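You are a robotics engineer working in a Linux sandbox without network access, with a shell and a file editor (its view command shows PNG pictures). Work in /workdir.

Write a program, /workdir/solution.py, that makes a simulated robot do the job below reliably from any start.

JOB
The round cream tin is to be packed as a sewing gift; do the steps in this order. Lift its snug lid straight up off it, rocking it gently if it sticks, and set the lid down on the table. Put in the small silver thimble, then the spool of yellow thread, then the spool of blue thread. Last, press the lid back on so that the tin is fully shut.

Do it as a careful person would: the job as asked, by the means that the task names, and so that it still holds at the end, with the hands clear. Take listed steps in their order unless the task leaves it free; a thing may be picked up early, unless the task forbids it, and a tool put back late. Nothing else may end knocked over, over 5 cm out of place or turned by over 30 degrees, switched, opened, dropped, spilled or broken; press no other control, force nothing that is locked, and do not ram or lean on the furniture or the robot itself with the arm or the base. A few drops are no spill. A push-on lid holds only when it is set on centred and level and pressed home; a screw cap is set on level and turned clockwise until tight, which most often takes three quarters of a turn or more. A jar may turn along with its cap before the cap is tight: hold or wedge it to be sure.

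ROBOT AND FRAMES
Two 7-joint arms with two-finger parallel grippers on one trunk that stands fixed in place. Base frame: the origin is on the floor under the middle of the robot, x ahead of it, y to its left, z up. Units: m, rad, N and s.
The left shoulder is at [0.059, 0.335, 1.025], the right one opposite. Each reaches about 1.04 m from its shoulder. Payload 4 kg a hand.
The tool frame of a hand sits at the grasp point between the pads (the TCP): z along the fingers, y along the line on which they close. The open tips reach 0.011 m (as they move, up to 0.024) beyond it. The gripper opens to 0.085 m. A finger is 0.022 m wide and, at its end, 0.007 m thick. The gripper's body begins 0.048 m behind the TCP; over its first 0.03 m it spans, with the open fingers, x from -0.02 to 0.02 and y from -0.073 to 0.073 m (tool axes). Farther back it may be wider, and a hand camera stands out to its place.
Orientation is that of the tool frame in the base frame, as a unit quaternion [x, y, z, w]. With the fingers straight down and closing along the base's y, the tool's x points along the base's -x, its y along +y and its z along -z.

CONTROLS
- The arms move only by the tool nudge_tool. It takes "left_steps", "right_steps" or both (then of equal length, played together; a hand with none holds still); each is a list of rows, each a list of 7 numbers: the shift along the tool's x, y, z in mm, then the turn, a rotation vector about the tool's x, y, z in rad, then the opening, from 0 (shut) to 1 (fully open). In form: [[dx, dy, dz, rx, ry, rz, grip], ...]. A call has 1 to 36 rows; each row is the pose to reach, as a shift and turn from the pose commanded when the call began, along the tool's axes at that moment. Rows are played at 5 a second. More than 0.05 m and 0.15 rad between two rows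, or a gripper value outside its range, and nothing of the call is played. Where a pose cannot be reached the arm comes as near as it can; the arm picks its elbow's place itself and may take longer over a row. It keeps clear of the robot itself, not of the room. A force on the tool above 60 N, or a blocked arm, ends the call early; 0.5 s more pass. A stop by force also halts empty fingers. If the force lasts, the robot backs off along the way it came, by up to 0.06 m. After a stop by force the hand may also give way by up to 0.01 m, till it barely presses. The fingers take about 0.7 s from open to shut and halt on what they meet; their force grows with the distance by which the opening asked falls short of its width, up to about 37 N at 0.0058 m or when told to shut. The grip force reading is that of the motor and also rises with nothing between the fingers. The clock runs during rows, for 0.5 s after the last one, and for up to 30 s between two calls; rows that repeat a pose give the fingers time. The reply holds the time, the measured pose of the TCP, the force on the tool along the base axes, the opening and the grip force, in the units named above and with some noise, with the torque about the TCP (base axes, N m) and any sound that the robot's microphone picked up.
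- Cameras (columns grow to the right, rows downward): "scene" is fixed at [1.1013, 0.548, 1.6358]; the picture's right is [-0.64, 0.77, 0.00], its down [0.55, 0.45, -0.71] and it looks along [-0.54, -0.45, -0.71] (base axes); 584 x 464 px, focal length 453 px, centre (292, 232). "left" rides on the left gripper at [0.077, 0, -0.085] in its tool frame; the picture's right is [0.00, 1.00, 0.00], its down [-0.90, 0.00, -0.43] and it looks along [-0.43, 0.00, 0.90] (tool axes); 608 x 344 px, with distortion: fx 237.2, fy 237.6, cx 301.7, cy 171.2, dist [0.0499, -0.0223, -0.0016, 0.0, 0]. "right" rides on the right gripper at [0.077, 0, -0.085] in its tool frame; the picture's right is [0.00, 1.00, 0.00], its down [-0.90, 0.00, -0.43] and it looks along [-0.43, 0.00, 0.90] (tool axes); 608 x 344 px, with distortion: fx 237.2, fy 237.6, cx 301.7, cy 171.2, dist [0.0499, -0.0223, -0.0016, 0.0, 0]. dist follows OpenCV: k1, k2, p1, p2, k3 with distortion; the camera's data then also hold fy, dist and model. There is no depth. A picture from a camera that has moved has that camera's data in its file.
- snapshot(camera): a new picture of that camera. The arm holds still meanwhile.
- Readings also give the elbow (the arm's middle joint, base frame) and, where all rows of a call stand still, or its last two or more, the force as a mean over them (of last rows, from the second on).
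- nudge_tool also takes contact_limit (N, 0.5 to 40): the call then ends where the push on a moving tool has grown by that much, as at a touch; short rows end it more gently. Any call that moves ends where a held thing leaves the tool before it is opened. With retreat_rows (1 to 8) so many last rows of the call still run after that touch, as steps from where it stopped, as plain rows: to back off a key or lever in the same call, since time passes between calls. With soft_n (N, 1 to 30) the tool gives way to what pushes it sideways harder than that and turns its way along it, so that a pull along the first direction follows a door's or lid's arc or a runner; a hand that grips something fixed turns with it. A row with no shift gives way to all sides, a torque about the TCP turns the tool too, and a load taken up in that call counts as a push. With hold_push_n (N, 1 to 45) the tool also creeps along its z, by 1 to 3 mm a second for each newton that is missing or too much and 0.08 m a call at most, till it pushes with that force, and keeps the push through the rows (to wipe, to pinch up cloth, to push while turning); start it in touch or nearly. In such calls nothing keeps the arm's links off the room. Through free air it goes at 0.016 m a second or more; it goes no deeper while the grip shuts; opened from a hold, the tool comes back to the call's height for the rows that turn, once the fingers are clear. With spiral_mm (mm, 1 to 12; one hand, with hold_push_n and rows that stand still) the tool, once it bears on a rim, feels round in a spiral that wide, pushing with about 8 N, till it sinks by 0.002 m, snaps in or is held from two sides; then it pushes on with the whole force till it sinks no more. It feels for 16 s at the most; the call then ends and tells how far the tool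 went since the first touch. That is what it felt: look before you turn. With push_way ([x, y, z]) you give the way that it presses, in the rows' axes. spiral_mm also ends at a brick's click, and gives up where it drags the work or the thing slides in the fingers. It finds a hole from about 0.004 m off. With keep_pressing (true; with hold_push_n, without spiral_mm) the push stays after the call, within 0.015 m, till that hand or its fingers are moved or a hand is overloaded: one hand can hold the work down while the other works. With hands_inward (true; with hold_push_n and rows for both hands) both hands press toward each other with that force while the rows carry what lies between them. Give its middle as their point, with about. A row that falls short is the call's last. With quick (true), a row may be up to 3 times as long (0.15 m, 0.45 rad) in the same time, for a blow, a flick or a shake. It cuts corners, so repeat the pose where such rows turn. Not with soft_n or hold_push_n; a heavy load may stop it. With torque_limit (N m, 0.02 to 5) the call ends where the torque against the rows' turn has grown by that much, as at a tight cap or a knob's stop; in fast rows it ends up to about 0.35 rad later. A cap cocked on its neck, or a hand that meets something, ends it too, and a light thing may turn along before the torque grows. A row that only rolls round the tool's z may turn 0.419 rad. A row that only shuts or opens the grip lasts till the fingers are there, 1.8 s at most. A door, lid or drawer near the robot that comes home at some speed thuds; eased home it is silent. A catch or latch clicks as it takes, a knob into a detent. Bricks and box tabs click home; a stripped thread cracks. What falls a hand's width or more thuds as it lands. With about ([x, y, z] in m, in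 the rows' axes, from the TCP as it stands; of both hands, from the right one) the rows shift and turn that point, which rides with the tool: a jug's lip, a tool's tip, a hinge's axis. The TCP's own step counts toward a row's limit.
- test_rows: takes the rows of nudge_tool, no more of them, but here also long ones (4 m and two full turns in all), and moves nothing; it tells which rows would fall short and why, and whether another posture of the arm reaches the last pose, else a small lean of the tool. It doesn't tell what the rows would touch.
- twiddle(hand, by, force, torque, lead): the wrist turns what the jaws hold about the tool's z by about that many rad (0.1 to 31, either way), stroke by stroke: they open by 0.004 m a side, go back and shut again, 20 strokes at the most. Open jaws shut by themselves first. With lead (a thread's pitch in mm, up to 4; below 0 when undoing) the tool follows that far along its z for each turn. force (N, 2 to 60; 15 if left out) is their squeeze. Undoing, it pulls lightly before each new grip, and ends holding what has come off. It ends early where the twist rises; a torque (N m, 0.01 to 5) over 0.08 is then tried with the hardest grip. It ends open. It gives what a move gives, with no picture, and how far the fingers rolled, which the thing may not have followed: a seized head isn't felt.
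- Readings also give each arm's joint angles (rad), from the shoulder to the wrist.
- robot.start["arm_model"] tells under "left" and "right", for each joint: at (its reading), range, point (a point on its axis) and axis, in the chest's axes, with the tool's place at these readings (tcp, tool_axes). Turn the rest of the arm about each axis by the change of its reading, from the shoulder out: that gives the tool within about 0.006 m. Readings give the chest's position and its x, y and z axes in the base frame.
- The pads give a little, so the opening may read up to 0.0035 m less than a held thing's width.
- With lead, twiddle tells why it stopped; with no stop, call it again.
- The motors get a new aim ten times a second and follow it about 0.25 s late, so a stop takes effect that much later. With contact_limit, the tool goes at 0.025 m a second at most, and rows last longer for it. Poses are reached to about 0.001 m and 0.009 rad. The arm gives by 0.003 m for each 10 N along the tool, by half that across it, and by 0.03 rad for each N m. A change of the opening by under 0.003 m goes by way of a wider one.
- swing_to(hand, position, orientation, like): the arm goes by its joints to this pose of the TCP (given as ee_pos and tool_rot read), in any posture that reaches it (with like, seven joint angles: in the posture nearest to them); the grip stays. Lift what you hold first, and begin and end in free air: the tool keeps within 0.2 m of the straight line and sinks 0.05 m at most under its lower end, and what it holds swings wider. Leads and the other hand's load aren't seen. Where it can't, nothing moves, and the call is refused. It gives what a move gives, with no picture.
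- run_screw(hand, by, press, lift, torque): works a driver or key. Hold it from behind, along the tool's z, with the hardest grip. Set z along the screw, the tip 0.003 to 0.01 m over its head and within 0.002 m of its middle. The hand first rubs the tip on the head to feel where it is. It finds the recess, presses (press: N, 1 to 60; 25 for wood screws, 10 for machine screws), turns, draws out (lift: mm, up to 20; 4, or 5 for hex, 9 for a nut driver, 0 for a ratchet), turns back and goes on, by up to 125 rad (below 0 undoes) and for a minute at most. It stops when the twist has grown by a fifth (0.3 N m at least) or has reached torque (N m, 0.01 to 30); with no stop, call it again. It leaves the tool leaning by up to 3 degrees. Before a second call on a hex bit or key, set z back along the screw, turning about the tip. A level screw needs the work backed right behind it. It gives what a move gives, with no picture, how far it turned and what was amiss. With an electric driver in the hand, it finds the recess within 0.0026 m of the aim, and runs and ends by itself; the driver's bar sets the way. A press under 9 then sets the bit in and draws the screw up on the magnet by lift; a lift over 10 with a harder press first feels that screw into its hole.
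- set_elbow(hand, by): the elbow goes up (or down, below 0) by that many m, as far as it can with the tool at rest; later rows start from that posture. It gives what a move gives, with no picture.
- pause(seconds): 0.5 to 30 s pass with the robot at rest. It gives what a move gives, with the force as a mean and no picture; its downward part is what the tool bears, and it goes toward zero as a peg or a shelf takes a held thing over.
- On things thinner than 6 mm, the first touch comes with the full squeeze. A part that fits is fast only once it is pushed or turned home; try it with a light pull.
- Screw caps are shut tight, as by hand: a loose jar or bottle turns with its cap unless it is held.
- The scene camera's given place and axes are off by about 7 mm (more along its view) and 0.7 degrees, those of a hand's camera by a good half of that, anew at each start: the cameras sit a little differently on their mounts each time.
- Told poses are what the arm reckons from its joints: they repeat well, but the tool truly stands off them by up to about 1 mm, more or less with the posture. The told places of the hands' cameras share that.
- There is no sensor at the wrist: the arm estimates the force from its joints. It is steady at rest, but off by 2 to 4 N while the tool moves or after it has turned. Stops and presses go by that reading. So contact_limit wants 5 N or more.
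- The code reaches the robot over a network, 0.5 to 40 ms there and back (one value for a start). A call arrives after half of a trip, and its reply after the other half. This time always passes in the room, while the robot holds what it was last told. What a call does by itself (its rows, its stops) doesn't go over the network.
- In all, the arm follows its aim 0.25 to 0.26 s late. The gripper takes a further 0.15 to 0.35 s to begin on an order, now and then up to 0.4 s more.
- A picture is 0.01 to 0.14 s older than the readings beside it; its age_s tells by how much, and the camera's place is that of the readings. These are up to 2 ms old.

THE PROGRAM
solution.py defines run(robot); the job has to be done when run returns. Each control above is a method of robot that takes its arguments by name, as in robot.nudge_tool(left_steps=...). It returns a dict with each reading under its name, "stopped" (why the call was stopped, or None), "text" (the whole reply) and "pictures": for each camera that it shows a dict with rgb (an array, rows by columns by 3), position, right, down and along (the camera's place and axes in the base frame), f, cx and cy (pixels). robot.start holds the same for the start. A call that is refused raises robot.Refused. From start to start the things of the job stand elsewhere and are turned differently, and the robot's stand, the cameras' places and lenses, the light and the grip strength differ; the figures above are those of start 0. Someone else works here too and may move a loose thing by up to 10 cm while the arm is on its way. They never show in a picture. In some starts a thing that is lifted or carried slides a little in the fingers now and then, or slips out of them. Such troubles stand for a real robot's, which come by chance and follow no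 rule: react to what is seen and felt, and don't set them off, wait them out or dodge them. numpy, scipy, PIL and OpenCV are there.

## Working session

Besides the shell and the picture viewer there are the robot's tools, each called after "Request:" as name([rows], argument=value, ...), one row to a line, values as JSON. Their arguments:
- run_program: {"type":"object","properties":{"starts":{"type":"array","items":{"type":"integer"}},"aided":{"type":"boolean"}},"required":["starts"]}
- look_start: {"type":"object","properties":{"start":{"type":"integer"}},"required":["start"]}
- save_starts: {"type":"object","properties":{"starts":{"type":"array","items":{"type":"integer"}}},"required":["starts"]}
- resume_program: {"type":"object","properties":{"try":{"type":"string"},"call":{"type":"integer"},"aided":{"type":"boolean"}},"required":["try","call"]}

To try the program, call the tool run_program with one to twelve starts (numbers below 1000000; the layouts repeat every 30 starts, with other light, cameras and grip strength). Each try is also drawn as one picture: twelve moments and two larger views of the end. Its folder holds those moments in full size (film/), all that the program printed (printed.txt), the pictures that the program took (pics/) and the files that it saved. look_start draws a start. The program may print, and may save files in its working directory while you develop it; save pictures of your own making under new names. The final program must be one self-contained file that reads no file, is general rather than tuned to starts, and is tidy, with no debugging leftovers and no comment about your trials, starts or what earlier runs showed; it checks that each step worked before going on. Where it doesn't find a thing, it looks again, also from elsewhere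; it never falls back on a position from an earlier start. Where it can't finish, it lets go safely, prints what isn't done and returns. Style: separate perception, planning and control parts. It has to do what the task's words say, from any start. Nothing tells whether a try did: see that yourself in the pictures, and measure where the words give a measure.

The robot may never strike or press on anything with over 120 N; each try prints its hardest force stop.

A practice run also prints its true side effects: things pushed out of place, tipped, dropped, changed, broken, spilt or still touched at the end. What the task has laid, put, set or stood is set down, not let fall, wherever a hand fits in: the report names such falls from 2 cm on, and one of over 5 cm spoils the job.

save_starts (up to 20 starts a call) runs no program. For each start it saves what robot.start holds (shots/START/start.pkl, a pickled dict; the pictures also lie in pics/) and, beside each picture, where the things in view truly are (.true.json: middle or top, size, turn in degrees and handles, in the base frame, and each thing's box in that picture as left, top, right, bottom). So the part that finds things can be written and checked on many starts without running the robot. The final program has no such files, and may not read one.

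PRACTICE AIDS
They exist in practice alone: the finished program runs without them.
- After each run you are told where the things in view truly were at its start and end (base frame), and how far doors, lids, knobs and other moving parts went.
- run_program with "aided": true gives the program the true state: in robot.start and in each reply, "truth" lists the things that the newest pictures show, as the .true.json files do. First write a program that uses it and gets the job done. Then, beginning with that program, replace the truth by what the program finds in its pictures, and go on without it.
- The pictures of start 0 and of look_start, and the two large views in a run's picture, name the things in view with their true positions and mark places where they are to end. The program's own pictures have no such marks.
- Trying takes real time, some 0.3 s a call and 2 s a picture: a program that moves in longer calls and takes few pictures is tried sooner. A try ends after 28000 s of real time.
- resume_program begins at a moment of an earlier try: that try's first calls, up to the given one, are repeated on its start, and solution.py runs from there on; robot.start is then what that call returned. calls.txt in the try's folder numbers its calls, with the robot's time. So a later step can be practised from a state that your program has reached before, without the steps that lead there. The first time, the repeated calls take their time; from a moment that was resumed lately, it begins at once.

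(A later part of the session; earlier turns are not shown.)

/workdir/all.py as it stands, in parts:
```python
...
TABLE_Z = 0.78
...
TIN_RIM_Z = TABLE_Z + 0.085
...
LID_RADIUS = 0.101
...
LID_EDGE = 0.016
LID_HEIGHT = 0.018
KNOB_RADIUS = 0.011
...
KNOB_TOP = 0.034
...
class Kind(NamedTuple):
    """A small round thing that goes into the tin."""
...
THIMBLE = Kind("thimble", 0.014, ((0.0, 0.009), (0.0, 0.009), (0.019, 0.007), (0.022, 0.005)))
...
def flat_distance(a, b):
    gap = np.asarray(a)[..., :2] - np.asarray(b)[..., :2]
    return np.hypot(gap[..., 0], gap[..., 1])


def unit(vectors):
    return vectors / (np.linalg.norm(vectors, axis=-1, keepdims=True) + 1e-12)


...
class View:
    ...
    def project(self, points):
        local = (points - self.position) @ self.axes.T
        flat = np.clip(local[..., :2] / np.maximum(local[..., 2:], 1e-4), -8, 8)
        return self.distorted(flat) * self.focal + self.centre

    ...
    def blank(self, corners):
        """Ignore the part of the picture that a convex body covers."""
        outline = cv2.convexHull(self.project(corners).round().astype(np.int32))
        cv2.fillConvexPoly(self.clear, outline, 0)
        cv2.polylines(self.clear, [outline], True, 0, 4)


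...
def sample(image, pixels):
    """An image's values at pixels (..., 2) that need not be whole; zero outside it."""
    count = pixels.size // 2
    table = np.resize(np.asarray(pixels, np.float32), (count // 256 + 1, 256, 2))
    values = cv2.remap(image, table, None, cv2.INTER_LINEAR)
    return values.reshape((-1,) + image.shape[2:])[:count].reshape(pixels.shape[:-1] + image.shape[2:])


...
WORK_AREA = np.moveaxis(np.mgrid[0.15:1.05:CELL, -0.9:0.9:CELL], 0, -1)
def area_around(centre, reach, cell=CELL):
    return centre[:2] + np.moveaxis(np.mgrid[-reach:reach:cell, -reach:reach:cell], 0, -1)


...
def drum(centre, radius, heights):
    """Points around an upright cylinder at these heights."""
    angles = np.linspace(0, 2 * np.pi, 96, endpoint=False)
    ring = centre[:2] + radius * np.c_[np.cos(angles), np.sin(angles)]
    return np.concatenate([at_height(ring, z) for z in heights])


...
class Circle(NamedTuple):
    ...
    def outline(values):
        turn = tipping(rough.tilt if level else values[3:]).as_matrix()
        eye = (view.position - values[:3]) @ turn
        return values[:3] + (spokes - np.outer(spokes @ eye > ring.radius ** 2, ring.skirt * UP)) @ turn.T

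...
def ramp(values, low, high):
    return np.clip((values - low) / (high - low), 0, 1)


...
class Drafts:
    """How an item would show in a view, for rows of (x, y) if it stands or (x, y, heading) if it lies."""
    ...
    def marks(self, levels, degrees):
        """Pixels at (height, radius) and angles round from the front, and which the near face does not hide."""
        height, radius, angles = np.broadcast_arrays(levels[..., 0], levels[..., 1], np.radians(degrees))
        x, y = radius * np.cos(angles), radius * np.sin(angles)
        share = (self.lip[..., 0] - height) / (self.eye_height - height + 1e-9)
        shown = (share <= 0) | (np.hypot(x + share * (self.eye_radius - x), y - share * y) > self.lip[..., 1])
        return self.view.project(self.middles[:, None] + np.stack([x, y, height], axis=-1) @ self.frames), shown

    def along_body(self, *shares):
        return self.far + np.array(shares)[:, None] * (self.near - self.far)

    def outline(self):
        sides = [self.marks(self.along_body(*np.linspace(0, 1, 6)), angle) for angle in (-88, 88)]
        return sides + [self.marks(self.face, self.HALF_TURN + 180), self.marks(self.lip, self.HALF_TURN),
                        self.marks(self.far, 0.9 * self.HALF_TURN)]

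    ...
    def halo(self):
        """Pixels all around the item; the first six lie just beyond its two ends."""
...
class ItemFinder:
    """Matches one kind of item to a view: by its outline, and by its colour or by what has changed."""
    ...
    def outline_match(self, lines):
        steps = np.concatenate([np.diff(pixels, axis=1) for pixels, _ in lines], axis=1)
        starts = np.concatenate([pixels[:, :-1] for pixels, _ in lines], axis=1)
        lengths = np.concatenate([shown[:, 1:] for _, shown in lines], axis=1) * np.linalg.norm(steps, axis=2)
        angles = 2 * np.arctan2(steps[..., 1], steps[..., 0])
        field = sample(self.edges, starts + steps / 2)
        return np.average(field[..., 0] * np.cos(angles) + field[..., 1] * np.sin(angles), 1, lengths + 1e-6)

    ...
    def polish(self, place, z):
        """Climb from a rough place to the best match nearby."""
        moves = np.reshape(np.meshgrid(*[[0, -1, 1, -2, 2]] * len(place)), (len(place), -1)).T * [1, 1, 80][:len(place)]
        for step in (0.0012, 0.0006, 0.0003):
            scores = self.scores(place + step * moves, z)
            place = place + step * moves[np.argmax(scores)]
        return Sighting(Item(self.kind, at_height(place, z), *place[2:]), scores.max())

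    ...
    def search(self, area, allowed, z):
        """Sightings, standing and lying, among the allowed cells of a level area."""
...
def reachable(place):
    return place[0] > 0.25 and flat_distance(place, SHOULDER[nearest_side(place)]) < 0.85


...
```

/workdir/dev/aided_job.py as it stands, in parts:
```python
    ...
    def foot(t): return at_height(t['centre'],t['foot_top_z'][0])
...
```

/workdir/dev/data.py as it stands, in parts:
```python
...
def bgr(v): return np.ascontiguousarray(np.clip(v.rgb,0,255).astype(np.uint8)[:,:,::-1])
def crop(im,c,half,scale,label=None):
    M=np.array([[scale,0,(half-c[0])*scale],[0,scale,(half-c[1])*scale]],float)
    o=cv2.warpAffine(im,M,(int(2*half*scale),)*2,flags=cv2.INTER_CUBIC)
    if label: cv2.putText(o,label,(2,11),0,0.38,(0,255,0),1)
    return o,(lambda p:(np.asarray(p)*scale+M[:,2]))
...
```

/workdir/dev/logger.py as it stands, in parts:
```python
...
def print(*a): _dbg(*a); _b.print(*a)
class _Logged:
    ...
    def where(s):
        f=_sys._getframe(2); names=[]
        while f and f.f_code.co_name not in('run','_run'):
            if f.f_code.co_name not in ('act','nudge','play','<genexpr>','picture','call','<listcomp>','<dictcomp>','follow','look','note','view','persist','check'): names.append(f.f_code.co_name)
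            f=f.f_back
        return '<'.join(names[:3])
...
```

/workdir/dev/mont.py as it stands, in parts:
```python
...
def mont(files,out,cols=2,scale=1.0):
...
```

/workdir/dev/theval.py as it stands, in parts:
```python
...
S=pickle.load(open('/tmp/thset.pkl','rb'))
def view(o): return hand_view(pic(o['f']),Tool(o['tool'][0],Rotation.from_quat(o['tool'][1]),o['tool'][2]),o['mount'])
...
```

View /workdir/v/th.png

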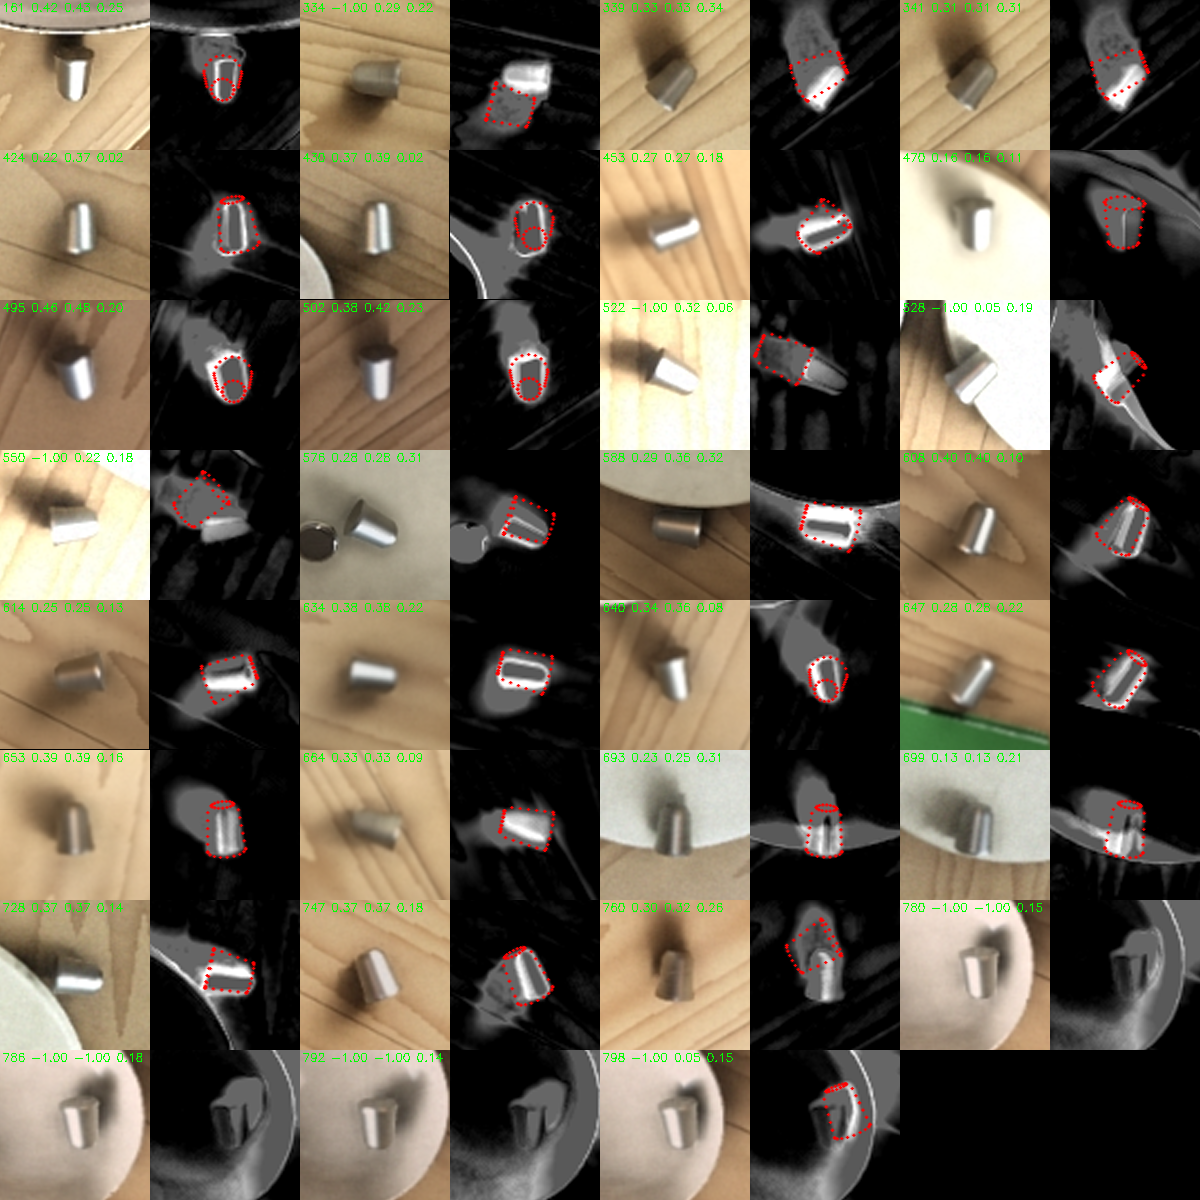

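```bash
cd /workdir && cat > dev/thpose.py <<'E'
# true headings per lying place, from all views of it; then a rectified picture of each
import sys; sys.path.insert(0,'dev')
from theval import *
K=Kind("thimble",.014,((0,.009),(0.0,.0082),(.019,.0064),(.022,.004)))
groups={}
for i,o in enumerate(S):
    if o['vis'] and 45<o['th']['tilt']<135: groups.setdefault((o['name'].split('/')[0],tuple(o['th']['centre'])),[]).append(i)
H={}; ims=[]
for (n,c),ii in groups.items():
    c=np.array(c); pl=np.mgrid[-.001:.0011:.0005,-.001:.0011:.0005,0:6.28:.06].reshape(3,-1).T+np.r_[c[:2],0]; sc=0; best=None
    for i in ii:
        v=view(S[i]); F=ItemFinder(v,THIMBLE); dist=np.linalg.norm(v.position-c)
        s=F.outline_match(Drafts(v,K,pl,c[2]-.009).outline()); sc=sc+s.reshape(25,-1).max(0)/dist
        if S[i]['kind']=='close' or best is None or (S[i]['kind']=='hover' and best[1]=='over'): best=(v,S[i]['kind'],s)
    k=np.argmax(sc); h=k*.06; H[n,tuple(c)]=h
    if best[1]=='close':
        v=best[0]; p=pl[np.argmax(best[2].reshape(25,-1)[:,k])*len(sc)+k]; c2=np.r_[p[:2],c[2]]
        ax=np.array([np.cos(h),np.sin(h),-.105]); ax/=np.linalg.norm(ax); side=unit(np.cross(ax,v.position-c2))
        g=np.mgrid[-.016:.016:.0002,-.016:.016:.0002]
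        im=sample(v.rgb,v.project(c2-g[0][...,None]*ax+g[1][...,None]*side)); ims.append(np.ascontiguousarray(im[...,::-1].astype(np.uint8)))
pickle.dump(H,open('/tmp/thH.pkl','wb')); print(len(H),len(ims))
G=np.mean([np.sqrt(np.linalg.norm(np.gradient(np.sqrt(i.astype(float)),axis=(0,1)),axis=(0,3))) for i in ims],0); G=np.repeat((G/G.max()*255).astype(np.uint8)[...,None],3,2)
M=np.mean(ims,0).astype(np.uint8)
for im in (G,M):
    for x in range(-15,16,5): im[80+5*x,::5]=(0,0,255); im[::5,80+5*x]=(0,0,255)
mont(ims[:22]+[G,M],'v/th.png',8)
E
python dev/thpose.py
```

```text
57 45
```

View /workdir/v/th.png

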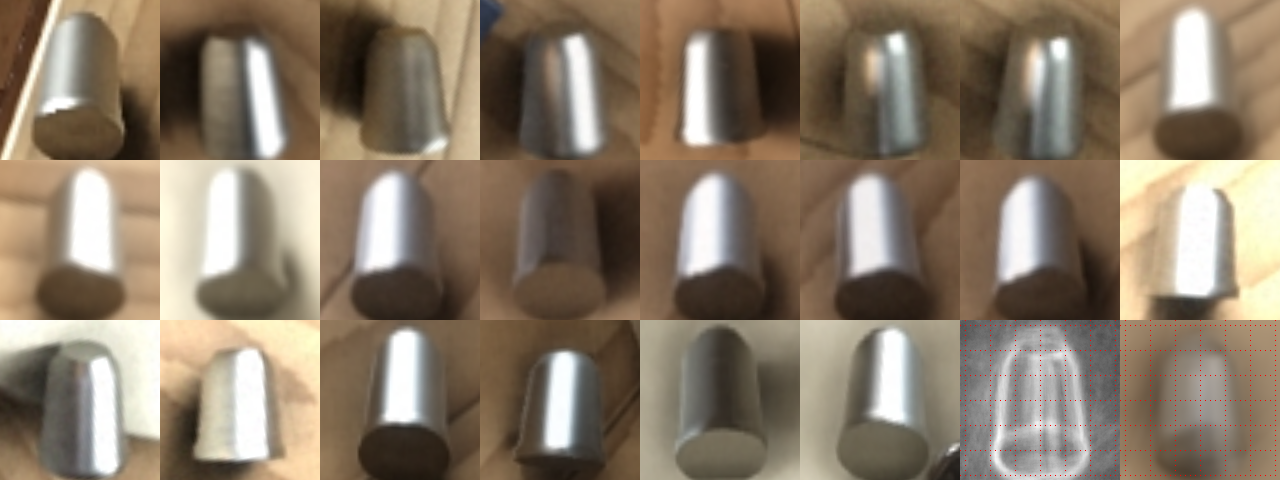

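```bash
cd /workdir && cat > dev/thfeat.py <<'E'
import sys; sys.path.insert(0,'dev')
from theval import *
H=pickle.load(open('/tmp/thH.pkl','rb'))
K=Kind("thimble",.014,((0,.009),(0.0,.0086),(.019,.0066),(.022,.0045)))
class FF(ItemFinder):
    def __init__(s,v):
        super().__init__(v,THIMBLE); s.kind=K
        own=np.log(cv2.GaussianBlur(v.rgb,(0,0),0.7)+12); extra=own-np.log(cv2.medianBlur(v.rgb.astype(np.uint8),61)+np.float32(12))
        b,y=np.float32([-1,0,1]),np.float32([-1.5,2.5,-1])
        col=1-ramp(np.maximum(1.5*own@b,np.abs(own@y)),.2,.35)
        s.ch=np.dstack([col*ramp(extra@b,.02,.2),col*ramp(-extra[...,1],.08,.35)*ramp(extra@b,-.35,-.15),col,ramp(np.abs(extra[...,1]),.05,.35)]).astype(np.float32)*v.clear[...,None]
        s.plain=s.edges; s.soft=cv2.GaussianBlur(s.edges,(0,0),2.5)
        r,g,bl=cv2.split(np.log(cv2.GaussianBlur(v.rgb,(0,0),0.7)+25)); s.t3=np.dstack([bl-r,2*g-bl-r,g])
    def feats(s,places,z):
        ly=places.shape[1]==3; D=Drafts(s.view,K,places,z-.001*ly); L=D.outline(); halo=D.halo(); n=len(places); f={}
        ang=(-50,-25,0,25,50); lines=[D.marks(D.along_body(.1,.35,.6,.85),a) for a in ang]
        s.edges=s.plain
        f['out']=s.outline_match(L); f['sides']=s.outline_match(L[:2]); f['minside']=np.minimum(s.outline_match(L[:1]),s.outline_match(L[1:2]))
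        f['minend']=np.minimum(s.outline_match(L[2:4]),s.outline_match(L[4:])); f['lip']=s.outline_match(L[3:4]); f['far']=s.outline_match(L[4:]); f['streak']=s.outline_match(lines)
        ext=[[D.marks(D.along_body(*sh),a) for a in (-88,-50,0,50,88)] for sh in ((-.3,-.5,-.7),(1.4,1.6,1.8))]
        ext=[[(p,np.ones_like(m)) for p,m in e] for e in ext]; e1,e2=(s.outline_match(e) for e in ext); f['extmax']=np.maximum(np.maximum(e1,e2),0); f['extmin']=np.maximum(np.minimum(e1,e2),0)
        s.edges=s.soft; f['softout']=s.outline_match(L); s.edges=s.plain
        px=np.stack([p for p,_ in lines],1); sh=np.stack([m for _,m in lines],1); face=D.marks(D.face*[1,.7],np.arange(0,360,45))[0]
        I=sample(s.ch,px); Hh=sample(s.ch,halo); Fc=sample(s.ch,face).mean(1); Im=I.mean((1,2))
        for k,nm in enumerate(('grey','dark','col','diff')): f['i'+nm]=Im[:,k]; f['h'+nm]=Hh[...,k].mean(1); f['f'+nm]=Fc[:,k]
        f['egrey']=Hh[:,:6,0].reshape(n,2,3).mean(2).max(1)
        T=sample(s.t3,px); Th=sample(s.t3,halo); hm=np.median(Th,1); cols=T.mean(2)
        f['dblue']=np.tanh((T[...,0].mean((1,2))-hm[:,0])/.2); f['range']=np.tanh(np.ptp(cols[...,2],axis=1)/.4)
        f['along']=np.tanh(T[...,2].std(2).mean(1)/.2); f['ridge']=np.tanh((cols[:,1:4,2].max(1)-cols[:,[0,4],2].max(1))/.3)
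        d=np.linalg.norm((Th-T[:,1:4].mean((1,2))[:,None])*[1,1,.5],axis=2); f['endc']=np.tanh(d[:,:6].reshape(n,2,3).mean(2).min(1)/.2); f['allc']=np.tanh(d/.15).mean(1)
        f['hstd']=ramp(np.linalg.norm(Th.std(1)*[1,1,.2],axis=1),0,.25); f['hmad']=ramp(np.median(np.linalg.norm((Th-hm[:,None])*[1,1,.3],axis=2),axis=1),0,.2); f['hedge']=np.linalg.norm(sample(s.edges,halo),axis=2).mean(1)
        f['offwood']=ramp(ramp(Th[...,0],-.25,-.1).mean(1),.15,.5); f['hblue']=ramp(Th[...,0],-.05,.1).mean(1); f['bluish']=ramp(np.median(T[...,0].reshape(n,-1),axis=1),-.1,.1)
        f['vdark']=ramp(hm[:,2]-cols[...,2].max(1),.2,.9); f['seen']=sample(s.view.clear,halo).mean(1)
        f['lying']=np.full(n,float(ly)); f['one']=np.ones(n)
        FF.names=list(f); return np.array(list(f.values()),np.float32).T
    def scores(s,places,z):
        X=s.feats(places,z); s.log.append((places,z,X)); return X@np.array([W.get(k,0) for k in FF.names])
W=pickle.load(open('/tmp/thW.pkl','rb')) if os.path.exists('/tmp/thW.pkl') else dict(out=1,streak=.2,igrey=.35,idark=.1,hgrey=-.35,hdark=-.1,hstd=-.1)
def job(i):
    o=S[i]; v=view(o); tin,lid=o['tin'],o['lid']
    v.blank(drum(tin,LID_RADIUS,(TABLE_Z,TIN_RIM_Z+.002))); v.blank(drum(lid,KNOB_RADIUS+.004,(lid[2]+LID_EDGE,lid[2]+KNOB_TOP)))
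    F=FF(v); F.log=[]; area=WORK_AREA if o['kind']=='over' else area_around(o['tool'][0],.16)
    near=flat_distance(area,v.position)<1.3*(v.position[2]-TABLE_Z); on=(flat_distance(area,lid)<LID_RADIUS)&(lid[2]==TABLE_Z)
    got=[] if o['kind']=='close' else [g for g in F.search(area,near&~on,TABLE_Z)+F.search(area,near&on,TABLE_Z+LID_HEIGHT) if reachable(g.item.foot)]
    pos=None; th=o['th']; h=None
    if th: c=np.array(th['centre']); ly=45<th['tilt']<135; h=H.get((o['name'].split('/')[0],tuple(c))) if ly else None; z=c[2]-(.008 if ly else .011)
    nseed=len(got)
    if o['vis']:
        e=.002 if o['kind']!='over' else .003
        pl=(np.mgrid[-e:e*1.01:e/4,-e:e*1.01:e/4,-.12:.13:.06].reshape(3,-1).T+np.r_[c[:2],h]) if ly else np.mgrid[-e:e*1.01:e/6,-e:e*1.01:e/6].reshape(2,-1).T+c[:2]
        sc=F.scores(pl,z); pos=F.log[-1][2][np.argsort(-sc)[:40]]
        for pl in (np.mgrid[-.018:.019:.0015,-.018:.019:.0015].reshape(2,-1).T+c[:2],np.mgrid[-.018:.019:.003,-.018:.019:.003,0:6.28:np.pi/8].reshape(3,-1).T+np.r_[c[:2],0]):
            sc=F.scores(pl,z)
            for _ in range(3):
                p=pl[np.argmax(sc)]; got.append(F.polish(p,z)); sc[(flat_distance(pl,p)<.007)&((np.abs(np.sin(pl[:,-1]-p[-1]))<.5)|(pl.shape[1]==2))]=-9
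    C=[]
    for k,g in enumerate(got):
        it=g.item; X=F.feats(np.array([it.foot[:2] if it.heading is None else np.r_[it.foot[:2],it.heading]]),it.foot[2])[0]
        d=flat_distance(it.foot,c) if th else 1
        good=d<.005 and (it.heading is not None)==ly and (not ly or h is None or abs(np.sin(it.heading-h))<.35)
        C.append((X,d,good,k<nseed,it.foot))
    return i,pos,C,getattr(FF,'names',None)
if __name__=='__main__':
    ph=int(sys.argv[1]); idx=[i for i,o in enumerate(S) if (o['vis'] and abs(o['th']['centre'][0]-o['tin'][0])<.17) or (o['kind']!='close' and i%5==ph)]
    with Pool(2) as p: R=p.map(job,idx,chunksize=4)
    pickle.dump(R,open('/tmp/thF%d.pkl'%ph,'wb'))
E
rm -f /tmp/thW.pkl; python - <<'E'
import sys,time; sys.path.insert(0,'/workdir/dev')
from thfeat import *
t=time.time(); r=job(334); print(time.time()-t,len(r[2]))
E
```

```text
3.4314253330230713 64
```

```bash
cd /workdir && cat > dev/thfit.py <<'E'
import sys,pickle,glob,numpy as np
from scipy.optimize import minimize
from scipy.special import logsumexp,softmax
S=pickle.load(open('/tmp/thset.pkl','rb')); R=sum([pickle.load(open(f,'rb')) for f in sorted(glob.glob('/tmp/thF*.pkl'))],[])
names=[r[3] for r in R if r[3]][-1]; V={}
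for i,pos,C,_ in R:
    v=V.setdefault(i,dict(pos=[],near=[],far=[]))
    if pos is not None: v['pos']+=list(pos)+[c[0] for c in C if c[2]]; v['near']+=[c[0] for c in C if not c[2] and c[1]<.03 and (S[i]['kind']!='over' or c[1]>.01)]
    v['far']+=[c[0] for c in C if c[1]>=.03]
for v in V.values():
    for k in v: v[k]=np.array(v[k],float).reshape(-1,len(names))
def pack(key,cols):
    ids=[i for i in V if len(V[i][key])]; X=np.concatenate([V[i][key][:,cols] for i in ids]); n=np.array([len(V[i][key]) for i in ids]); return np.array(ids),X,np.r_[0,np.cumsum(n)[:-1]],n
def smax(P,w,t=.02):
    ids,X,st,n=P; s=X@w; m=np.maximum.reduceat(s,st); e=np.exp((s-np.repeat(m,n))/t); z=np.add.reduceat(e,st); return m+t*np.log(z),np.add.reduceat(X*e[:,None],st)/z[:,None],m
def fit(use,w0=None,show=True,hold=None):
    cols=[names.index(u) for u in use]; P,N,F=(pack(k,cols) for k in('pos','near','far')); pn=np.searchsorted(P[0],N[0],sorter=np.argsort(P[0])); pn=np.argsort(P[0])[pn]
    kind=np.array([S[i]['kind'] for i in P[0]]); ly=np.array([45<S[i]['th']['tilt']<135 for i in P[0]]); wt=np.where(ly,1,3.)*np.where(kind=='close',.3,1)
    T=.06
    def loss(w):
        p,gp,_=smax(P,w); n,gn,_=smax(N,w); f,gf,_=smax(F,w); p=p-.04
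        a,b,c=(.45-p)/T,(n-p[pn])/T,(f-.45)/T; sg=lambda x:1/(1+np.exp(-x))
        return wt@np.logaddexp(0,a)+wt[pn]@np.logaddexp(0,b)+np.logaddexp(0,c).sum()+8*w@w, ((wt*sg(a))@-gp+(wt[pn]*sg(b))@(gn-gp[pn])+sg(c)@gf)/T+16*w
    w=np.array([(w0 or dict(out=1)).get(u,0) for u in use],float); r=minimize(loss,w,jac=True,method='L-BFGS-B',options=dict(maxiter=150,ftol=1e-5)); w=r.x
    if show:
        p,n,f=smax(P,w)[2],smax(N,w)[2],smax(F,w)[2]; nn=np.full(len(p),-1.); nn[pn]=n
        print('loss %.0f'%r.fun,' '.join('%s=%.2f'%x for x in zip(use,w)))
        for k in('over','hover','close'):
            for l in(0,1): m=(kind==k)&(ly==l); print(' ',k,l,m.sum(),np.round(np.percentile(p[m],[0,2,5,10,25,50]),2),'wrong',(nn>p)[m].sum())
        print('  false',len(f),np.round(np.sort(f)[::-1][[0,1,2,4,8,16,32]],2))
    return r.fun,dict(zip(use,w))
if __name__=='__main__':
    _,W=fit(names); pickle.dump(W,open('/tmp/thW.pkl','wb'))
    use=['one','lying','out']; w=None
    while len(use)<int(sys.argv[1]):
        l,w,u=min([(*fit(use+[u],w,False),u) for u in names if u not in use],key=lambda x:x[0]); use.append(u); print(u,round(l),end='; ',flush=True)
    print(); fit(use,w)
E
export OMP_NUM_THREADS=1 OPENBLAS_NUM_THREADS=1; time python dev/thfeat.py 0 && time python dev/thfit.py 12
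```

```text
Still running in the background as job /tmp/bash_jobs.1000/15599bd3c36d (pid 5508).
```

```bash
cat /tmp/bash_jobs.1000/15599bd3c36d/stdout; tail -8 /tmp/bash_jobs.1000/15599bd3c36d/stderr
```

```text
loss 165 out=0.47 sides=-0.21 minside=0.35 minend=0.12 lip=-0.10 far=-0.01 streak=-0.27 extmax=-0.09 extmin=-0.54 softout=0.26 igrey=0.03 hgrey=-0.31 fgrey=0.21 idark=0.18 hdark=-0.14 fdark=0.30 icol=0.07 hcol=0.21 fcol=-0.06 idiff=-0.10 hdiff=0.18 fdiff=-0.22 egrey=-0.05 dblue=0.06 range=0.48 along=-0.37 ridge=0.17 endc=0.16 allc=-0.15 hstd=-0.20 hmad=-0.32 hedge=-0.07 offwood=0.13 hblue=-0.49 bluish=-0.11 vdark=0.12 seen=0.06 lying=0.02 one=-0.17
  over 0 90 [0.2  0.56 0.61 0.75 0.83 0.9 ] wrong 2
  over 1 114 [0.23 0.31 0.46 0.53 0.59 0.75] wrong 1
  hover 0 64 [0.48 0.53 0.64 0.72 0.78 0.87] wrong 0
  hover 1 93 [0.44 0.48 0.55 0.59 0.68 0.78] wrong 6
  close 0 63 [0.11 0.33 0.42 0.53 0.84 0.97] wrong 4
  close 1 41 [0.39 0.43 0.46 0.53 0.65 0.83] wrong 6
  false 420 [0.55 0.54 0.53 0.48 0.44 0.4  0.36]
hgrey 664; igrey 568; hstd 470; fdark 392; range 352; fgrey 311; ridge 281; fdiff 265; along 249; 
loss 249 one=0.07 lying=-0.06 out=0.81 hgrey=-0.38 igrey=0.07 hstd=-0.41 fdark=0.36 range=0.29 fgrey=0.20 ridge=0.13 fdiff=-0.25 along=-0.21
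  over 0 90 [0.08 0.43 0.53 0.67 0.78 0.83] wrong 2
  over 1 114 [0.19 0.34 0.37 0.42 0.52 0.64] wrong 0
  hover 0 64 [0.43 0.47 0.52 0.68 0.73 0.81] wrong 1
  hover 1 93 [0.29 0.37 0.46 0.5  0.59 0.7 ] wrong 6
  close 0 63 [0.   0.36 0.38 0.46 0.76 0.95] wrong 2
  close 1 41 [0.31 0.32 0.38 0.41 0.57 0.71] wrong 8
  false 420 [0.65 0.64 0.63 0.56 0.47 0.43 0.41]

real	12m1.067s
user	23m0.186s
sys	0m5.040s

real	0m5.914s
user	0m5.709s
sys	0m0.137s
```

```bash
cd /workdir && cat > dev/thsel.py <<'E'
import sys; sys.path.insert(0,'dev')
from thfit import *
ban=sys.argv[2].split(',') if len(sys.argv)>2 else []
use=[n for n in names if n not in ban]; _,w=fit(use,None,False)
while len(use)>int(sys.argv[1]):
    l,w,u=min([(*fit([x for x in use if x!=u],w,False),u) for u in use if u not in('one','out')],key=lambda x:x[0]); use.remove(u); print(u,round(l),end='; ',flush=True)
print(); _,w=fit(use,w); pickle.dump(w,open('/tmp/thWs.pkl','wb'))
E
cat > dev/thworst.py <<'E'
import sys; sys.path.insert(0,'dev')
from theval import *
import thfit
W=pickle.load(open('/tmp/thWs.pkl','rb')); w=np.array([W.get(n,0) for n in thfit.names])
T=sorted([((v['pos']@w).max(),i,np.array(S[i]['th']['centre'])) for i,v in thfit.V.items() if len(v['pos'])],key=lambda x:x[0])[:16]
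F={}
for i,pos,C,_ in thfit.R:
    for c in C:
        if c[1]>.03 and c[0]@w>F.get(i,(-1,))[0]: F[i]=(c[0]@w,i,c[4]+[0,0,.01])
ims=[]
for s,i,c in T+sorted(F.values(),key=lambda x:-x[0])[:16]:
    v=view(S[i]); half=.035/np.linalg.norm(v.position-c)*237; ims.append(crop(bgr(v),v.project(c),half,75/half,'%d %s %.2f'%(i,S[i]['kind'],s))[0][:150,:150])
mont(ims,'v/th.png',8)
E
export OMP_NUM_THREADS=1; python dev/thsel.py 14 && python dev/thworst.py
```

```text
far 165; seen 165; igrey 165; fcol 165; hedge 166; icol 166; egrey 167; idiff 167; hdark 168; hdiff 168; lying 169; bluish 170; vdark 170; minend 171; sides 172; softout 173; allc 175; lip 176; dblue 179; extmax 183; hcol 187; offwood 192; hgrey 197; endc 205; minside 214; 
loss 214 out=0.67 streak=-0.15 extmin=-0.60 fgrey=0.19 idark=0.18 fdark=0.30 fdiff=-0.25 range=0.43 along=-0.32 ridge=0.22 hstd=-0.24 hmad=-0.29 hblue=-0.33 one=0.04
  over 0 90 [0.03 0.46 0.58 0.66 0.75 0.83] wrong 3
  over 1 114 [0.12 0.27 0.4  0.5  0.58 0.68] wrong 0
  hover 0 64 [0.5  0.52 0.55 0.64 0.72 0.81] wrong 1
  hover 1 93 [0.28 0.38 0.5  0.53 0.63 0.73] wrong 5
  close 0 63 [0.11 0.3  0.4  0.45 0.73 0.89] wrong 3
  close 1 41 [0.21 0.3  0.37 0.43 0.54 0.75] wrong 6
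  false 420 [0.71 0.67 0.55 0.52 0.46 0.42 0.39]
```

View /workdir/v/th.png

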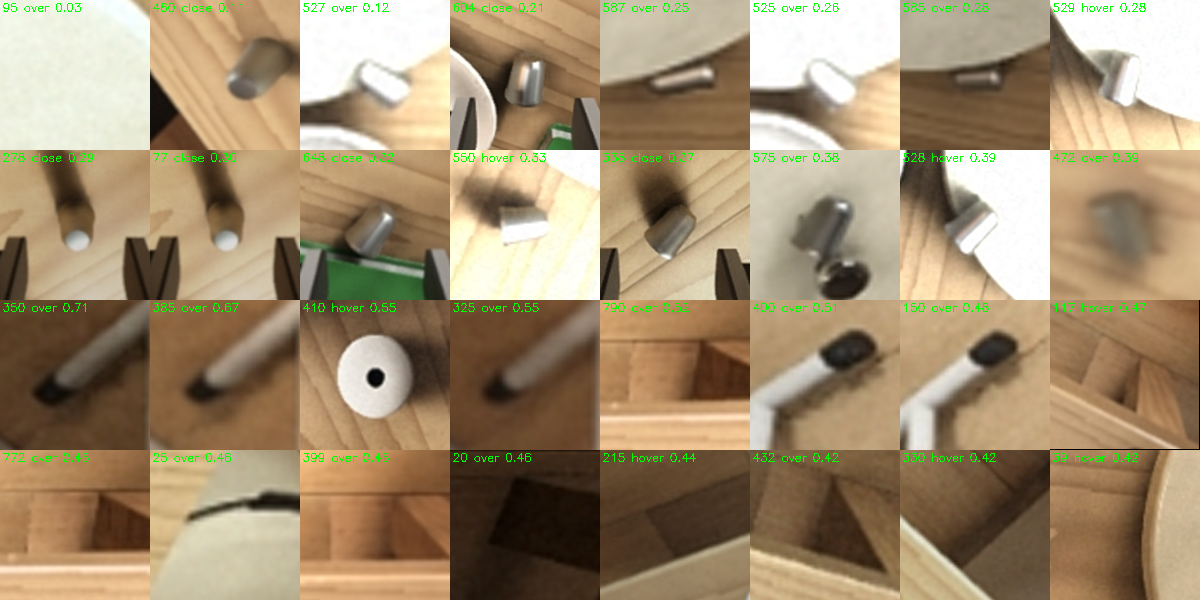

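```bash
cd /workdir && export OMP_NUM_THREADS=1 OPENBLAS_NUM_THREADS=1; python dev/thfeat.py 1 && python dev/thsel.py 13
```

```text
Still running in the background as job /tmp/bash_jobs.1000/90807071b028 (pid 5621).
```

```bash
cd /workdir; cat /tmp/bash_jobs.1000/90807071b028/stdout; export OMP_NUM_THREADS=1; cat > /tmp/f.py <<'E'
import sys; sys.path.insert(0,'dev')
from thfit import *
for u in sys.argv[1:]:
    _,w=fit(u.split(',')); pickle.dump(w,open('/tmp/thWs.pkl','wb'))
E
python /tmp/f.py one,out,minside,extmin,extmax,igrey,fgrey,hgrey,idark,fdark,range,along,ridge,hstd,hblue one,out,extmin,fgrey,hgrey,fdark,fdiff,range,along,ridge,hstd,hblue,endc
```

```text
endc 198; hedge 198; lip 198; fcol 198; seen 198; streak 198; minside 198; egrey 198; icol 198; vdark 199; softout 199; allc 199; far 199; hdark 200; hdiff 201; idiff 201; hcol 202; sides 203; extmax 204; dblue 206; bluish 209; minend 212; extmin 219; hmad 228; idark 240; offwood 253; 
loss 253 out=1.02 igrey=0.12 hgrey=-0.37 fgrey=0.17 fdark=0.37 fdiff=-0.31 range=0.26 along=-0.19 ridge=0.09 hstd=-0.37 hblue=-0.35 lying=-0.08 one=0.02
  over 0 91 [0.03 0.42 0.49 0.68 0.77 0.83] wrong 5
  over 1 116 [0.14 0.31 0.37 0.41 0.51 0.63] wrong 0
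  hover 0 64 [0.46 0.53 0.54 0.68 0.73 0.8 ] wrong 2
  hover 1 95 [0.26 0.39 0.43 0.5  0.58 0.68] wrong 6
  close 0 63 [-0.03  0.33  0.37  0.42  0.76  0.98] wrong 3
  close 1 41 [0.35 0.36 0.44 0.47 0.58 0.71] wrong 6
  false 494 [0.62 0.57 0.54 0.51 0.47 0.43 0.4 ]
loss 255 one=-0.06 out=0.86 minside=0.01 extmin=-0.20 extmax=-0.18 igrey=0.12 fgrey=0.16 hgrey=-0.34 idark=0.14 fdark=0.10 range=0.25 along=-0.26 ridge=0.12 hstd=-0.36 hblue=-0.33
  over 0 91 [-0.06  0.38  0.43  0.62  0.74  0.79] wrong 2
  over 1 116 [0.14 0.26 0.38 0.45 0.56 0.66] wrong 0
  hover 0 64 [0.41 0.48 0.54 0.63 0.69 0.75] wrong 1
  hover 1 95 [0.28 0.39 0.47 0.52 0.59 0.71] wrong 6
  close 0 63 [-0.05  0.23  0.28  0.38  0.69  0.87] wrong 4
  close 1 41 [0.3  0.35 0.39 0.49 0.58 0.73] wrong 5
  false 494 [0.54 0.54 0.51 0.49 0.46 0.44 0.41]
loss 265 one=-0.00 out=0.90 extmin=-0.29 fgrey=0.20 hgrey=-0.31 fdark=0.32 fdiff=-0.26 range=0.22 along=-0.27 ridge=0.11 hstd=-0.35 hblue=-0.43 endc=0.13
  over 0 91 [0.   0.37 0.45 0.64 0.72 0.78] wrong 5
  over 1 116 [0.16 0.33 0.38 0.44 0.51 0.63] wrong 1
  hover 0 64 [0.46 0.5  0.54 0.65 0.69 0.76] wrong 1
  hover 1 95 [0.23 0.38 0.45 0.48 0.57 0.69] wrong 6
  close 0 63 [-0.07  0.31  0.35  0.37  0.72  0.9 ] wrong 4
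  close 1 41 [0.33 0.35 0.4  0.45 0.56 0.67] wrong 5
  false 494 [0.52 0.51 0.51 0.49 0.45 0.44 0.42]
```

```bash
cd /workdir; export OMP_NUM_THREADS=1; python /tmp/f.py one,out,extmin,extmax,igrey,fgrey,hgrey,idark,fdark,range,along,ridge,hstd,hblue >/dev/null; cat > dev/thworst.py <<'E'
import sys; sys.path.insert(0,'dev')
from theval import *
import thfit
W=pickle.load(open('/tmp/thWs.pkl','rb')); w=np.array([W.get(n,0) for n in thfit.names]); li=thfit.names.index('lying')
A=[((v['pos']@w).max(),(v['near']@w).max(),v['near'][np.argmax(v['near']@w)][li],i,45<S[i]['th']['tilt']<135) for i,v in thfit.V.items() if len(v['pos']) and len(v['near'])]
pick=sorted([a for a in A if not a[4]],key=lambda a:a[0]-(a[1]>a[0]))[:16]+sorted([a for a in A if a[4]],key=lambda a:a[0]-a[1])[:8]
ims=[]
for p,n,l,i,_ in pick:
    c=np.array(S[i]['th']['centre']); v=view(S[i]); half=.035/np.linalg.norm(v.position-c)*237; ims.append(crop(bgr(v),v.project(c),half,75/half,'%d %s %.2f %.2f%s'%(i,S[i]['kind'][0],p,n,'SL'[int(l)]))[0][:150,:150])
mont(ims,'v/th.png',8); print([(a[3],S[a[3]]['name']) for a in pick[:16]])
E
python dev/thworst.py
```

```text
[(95, '012_104/028_left'), (460, '020_118/106_left'), (278, '017_5/038_left'), (122, '013_101/050_left'), (436, '019_117/104_left'), (435, '019_117/101_left'), (684, '020_126/046_left'), (540, '020_120/130_left'), (77, '011_5/039_left'), (688, '020_126/056_left'), (531, '020_120/100_left'), (432, '019_117/095_left'), (434, '019_117/098_left'), (302, '018_101/057_left'), (305, '018_101/063_left'), (304, '018_101/061_left')]
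```

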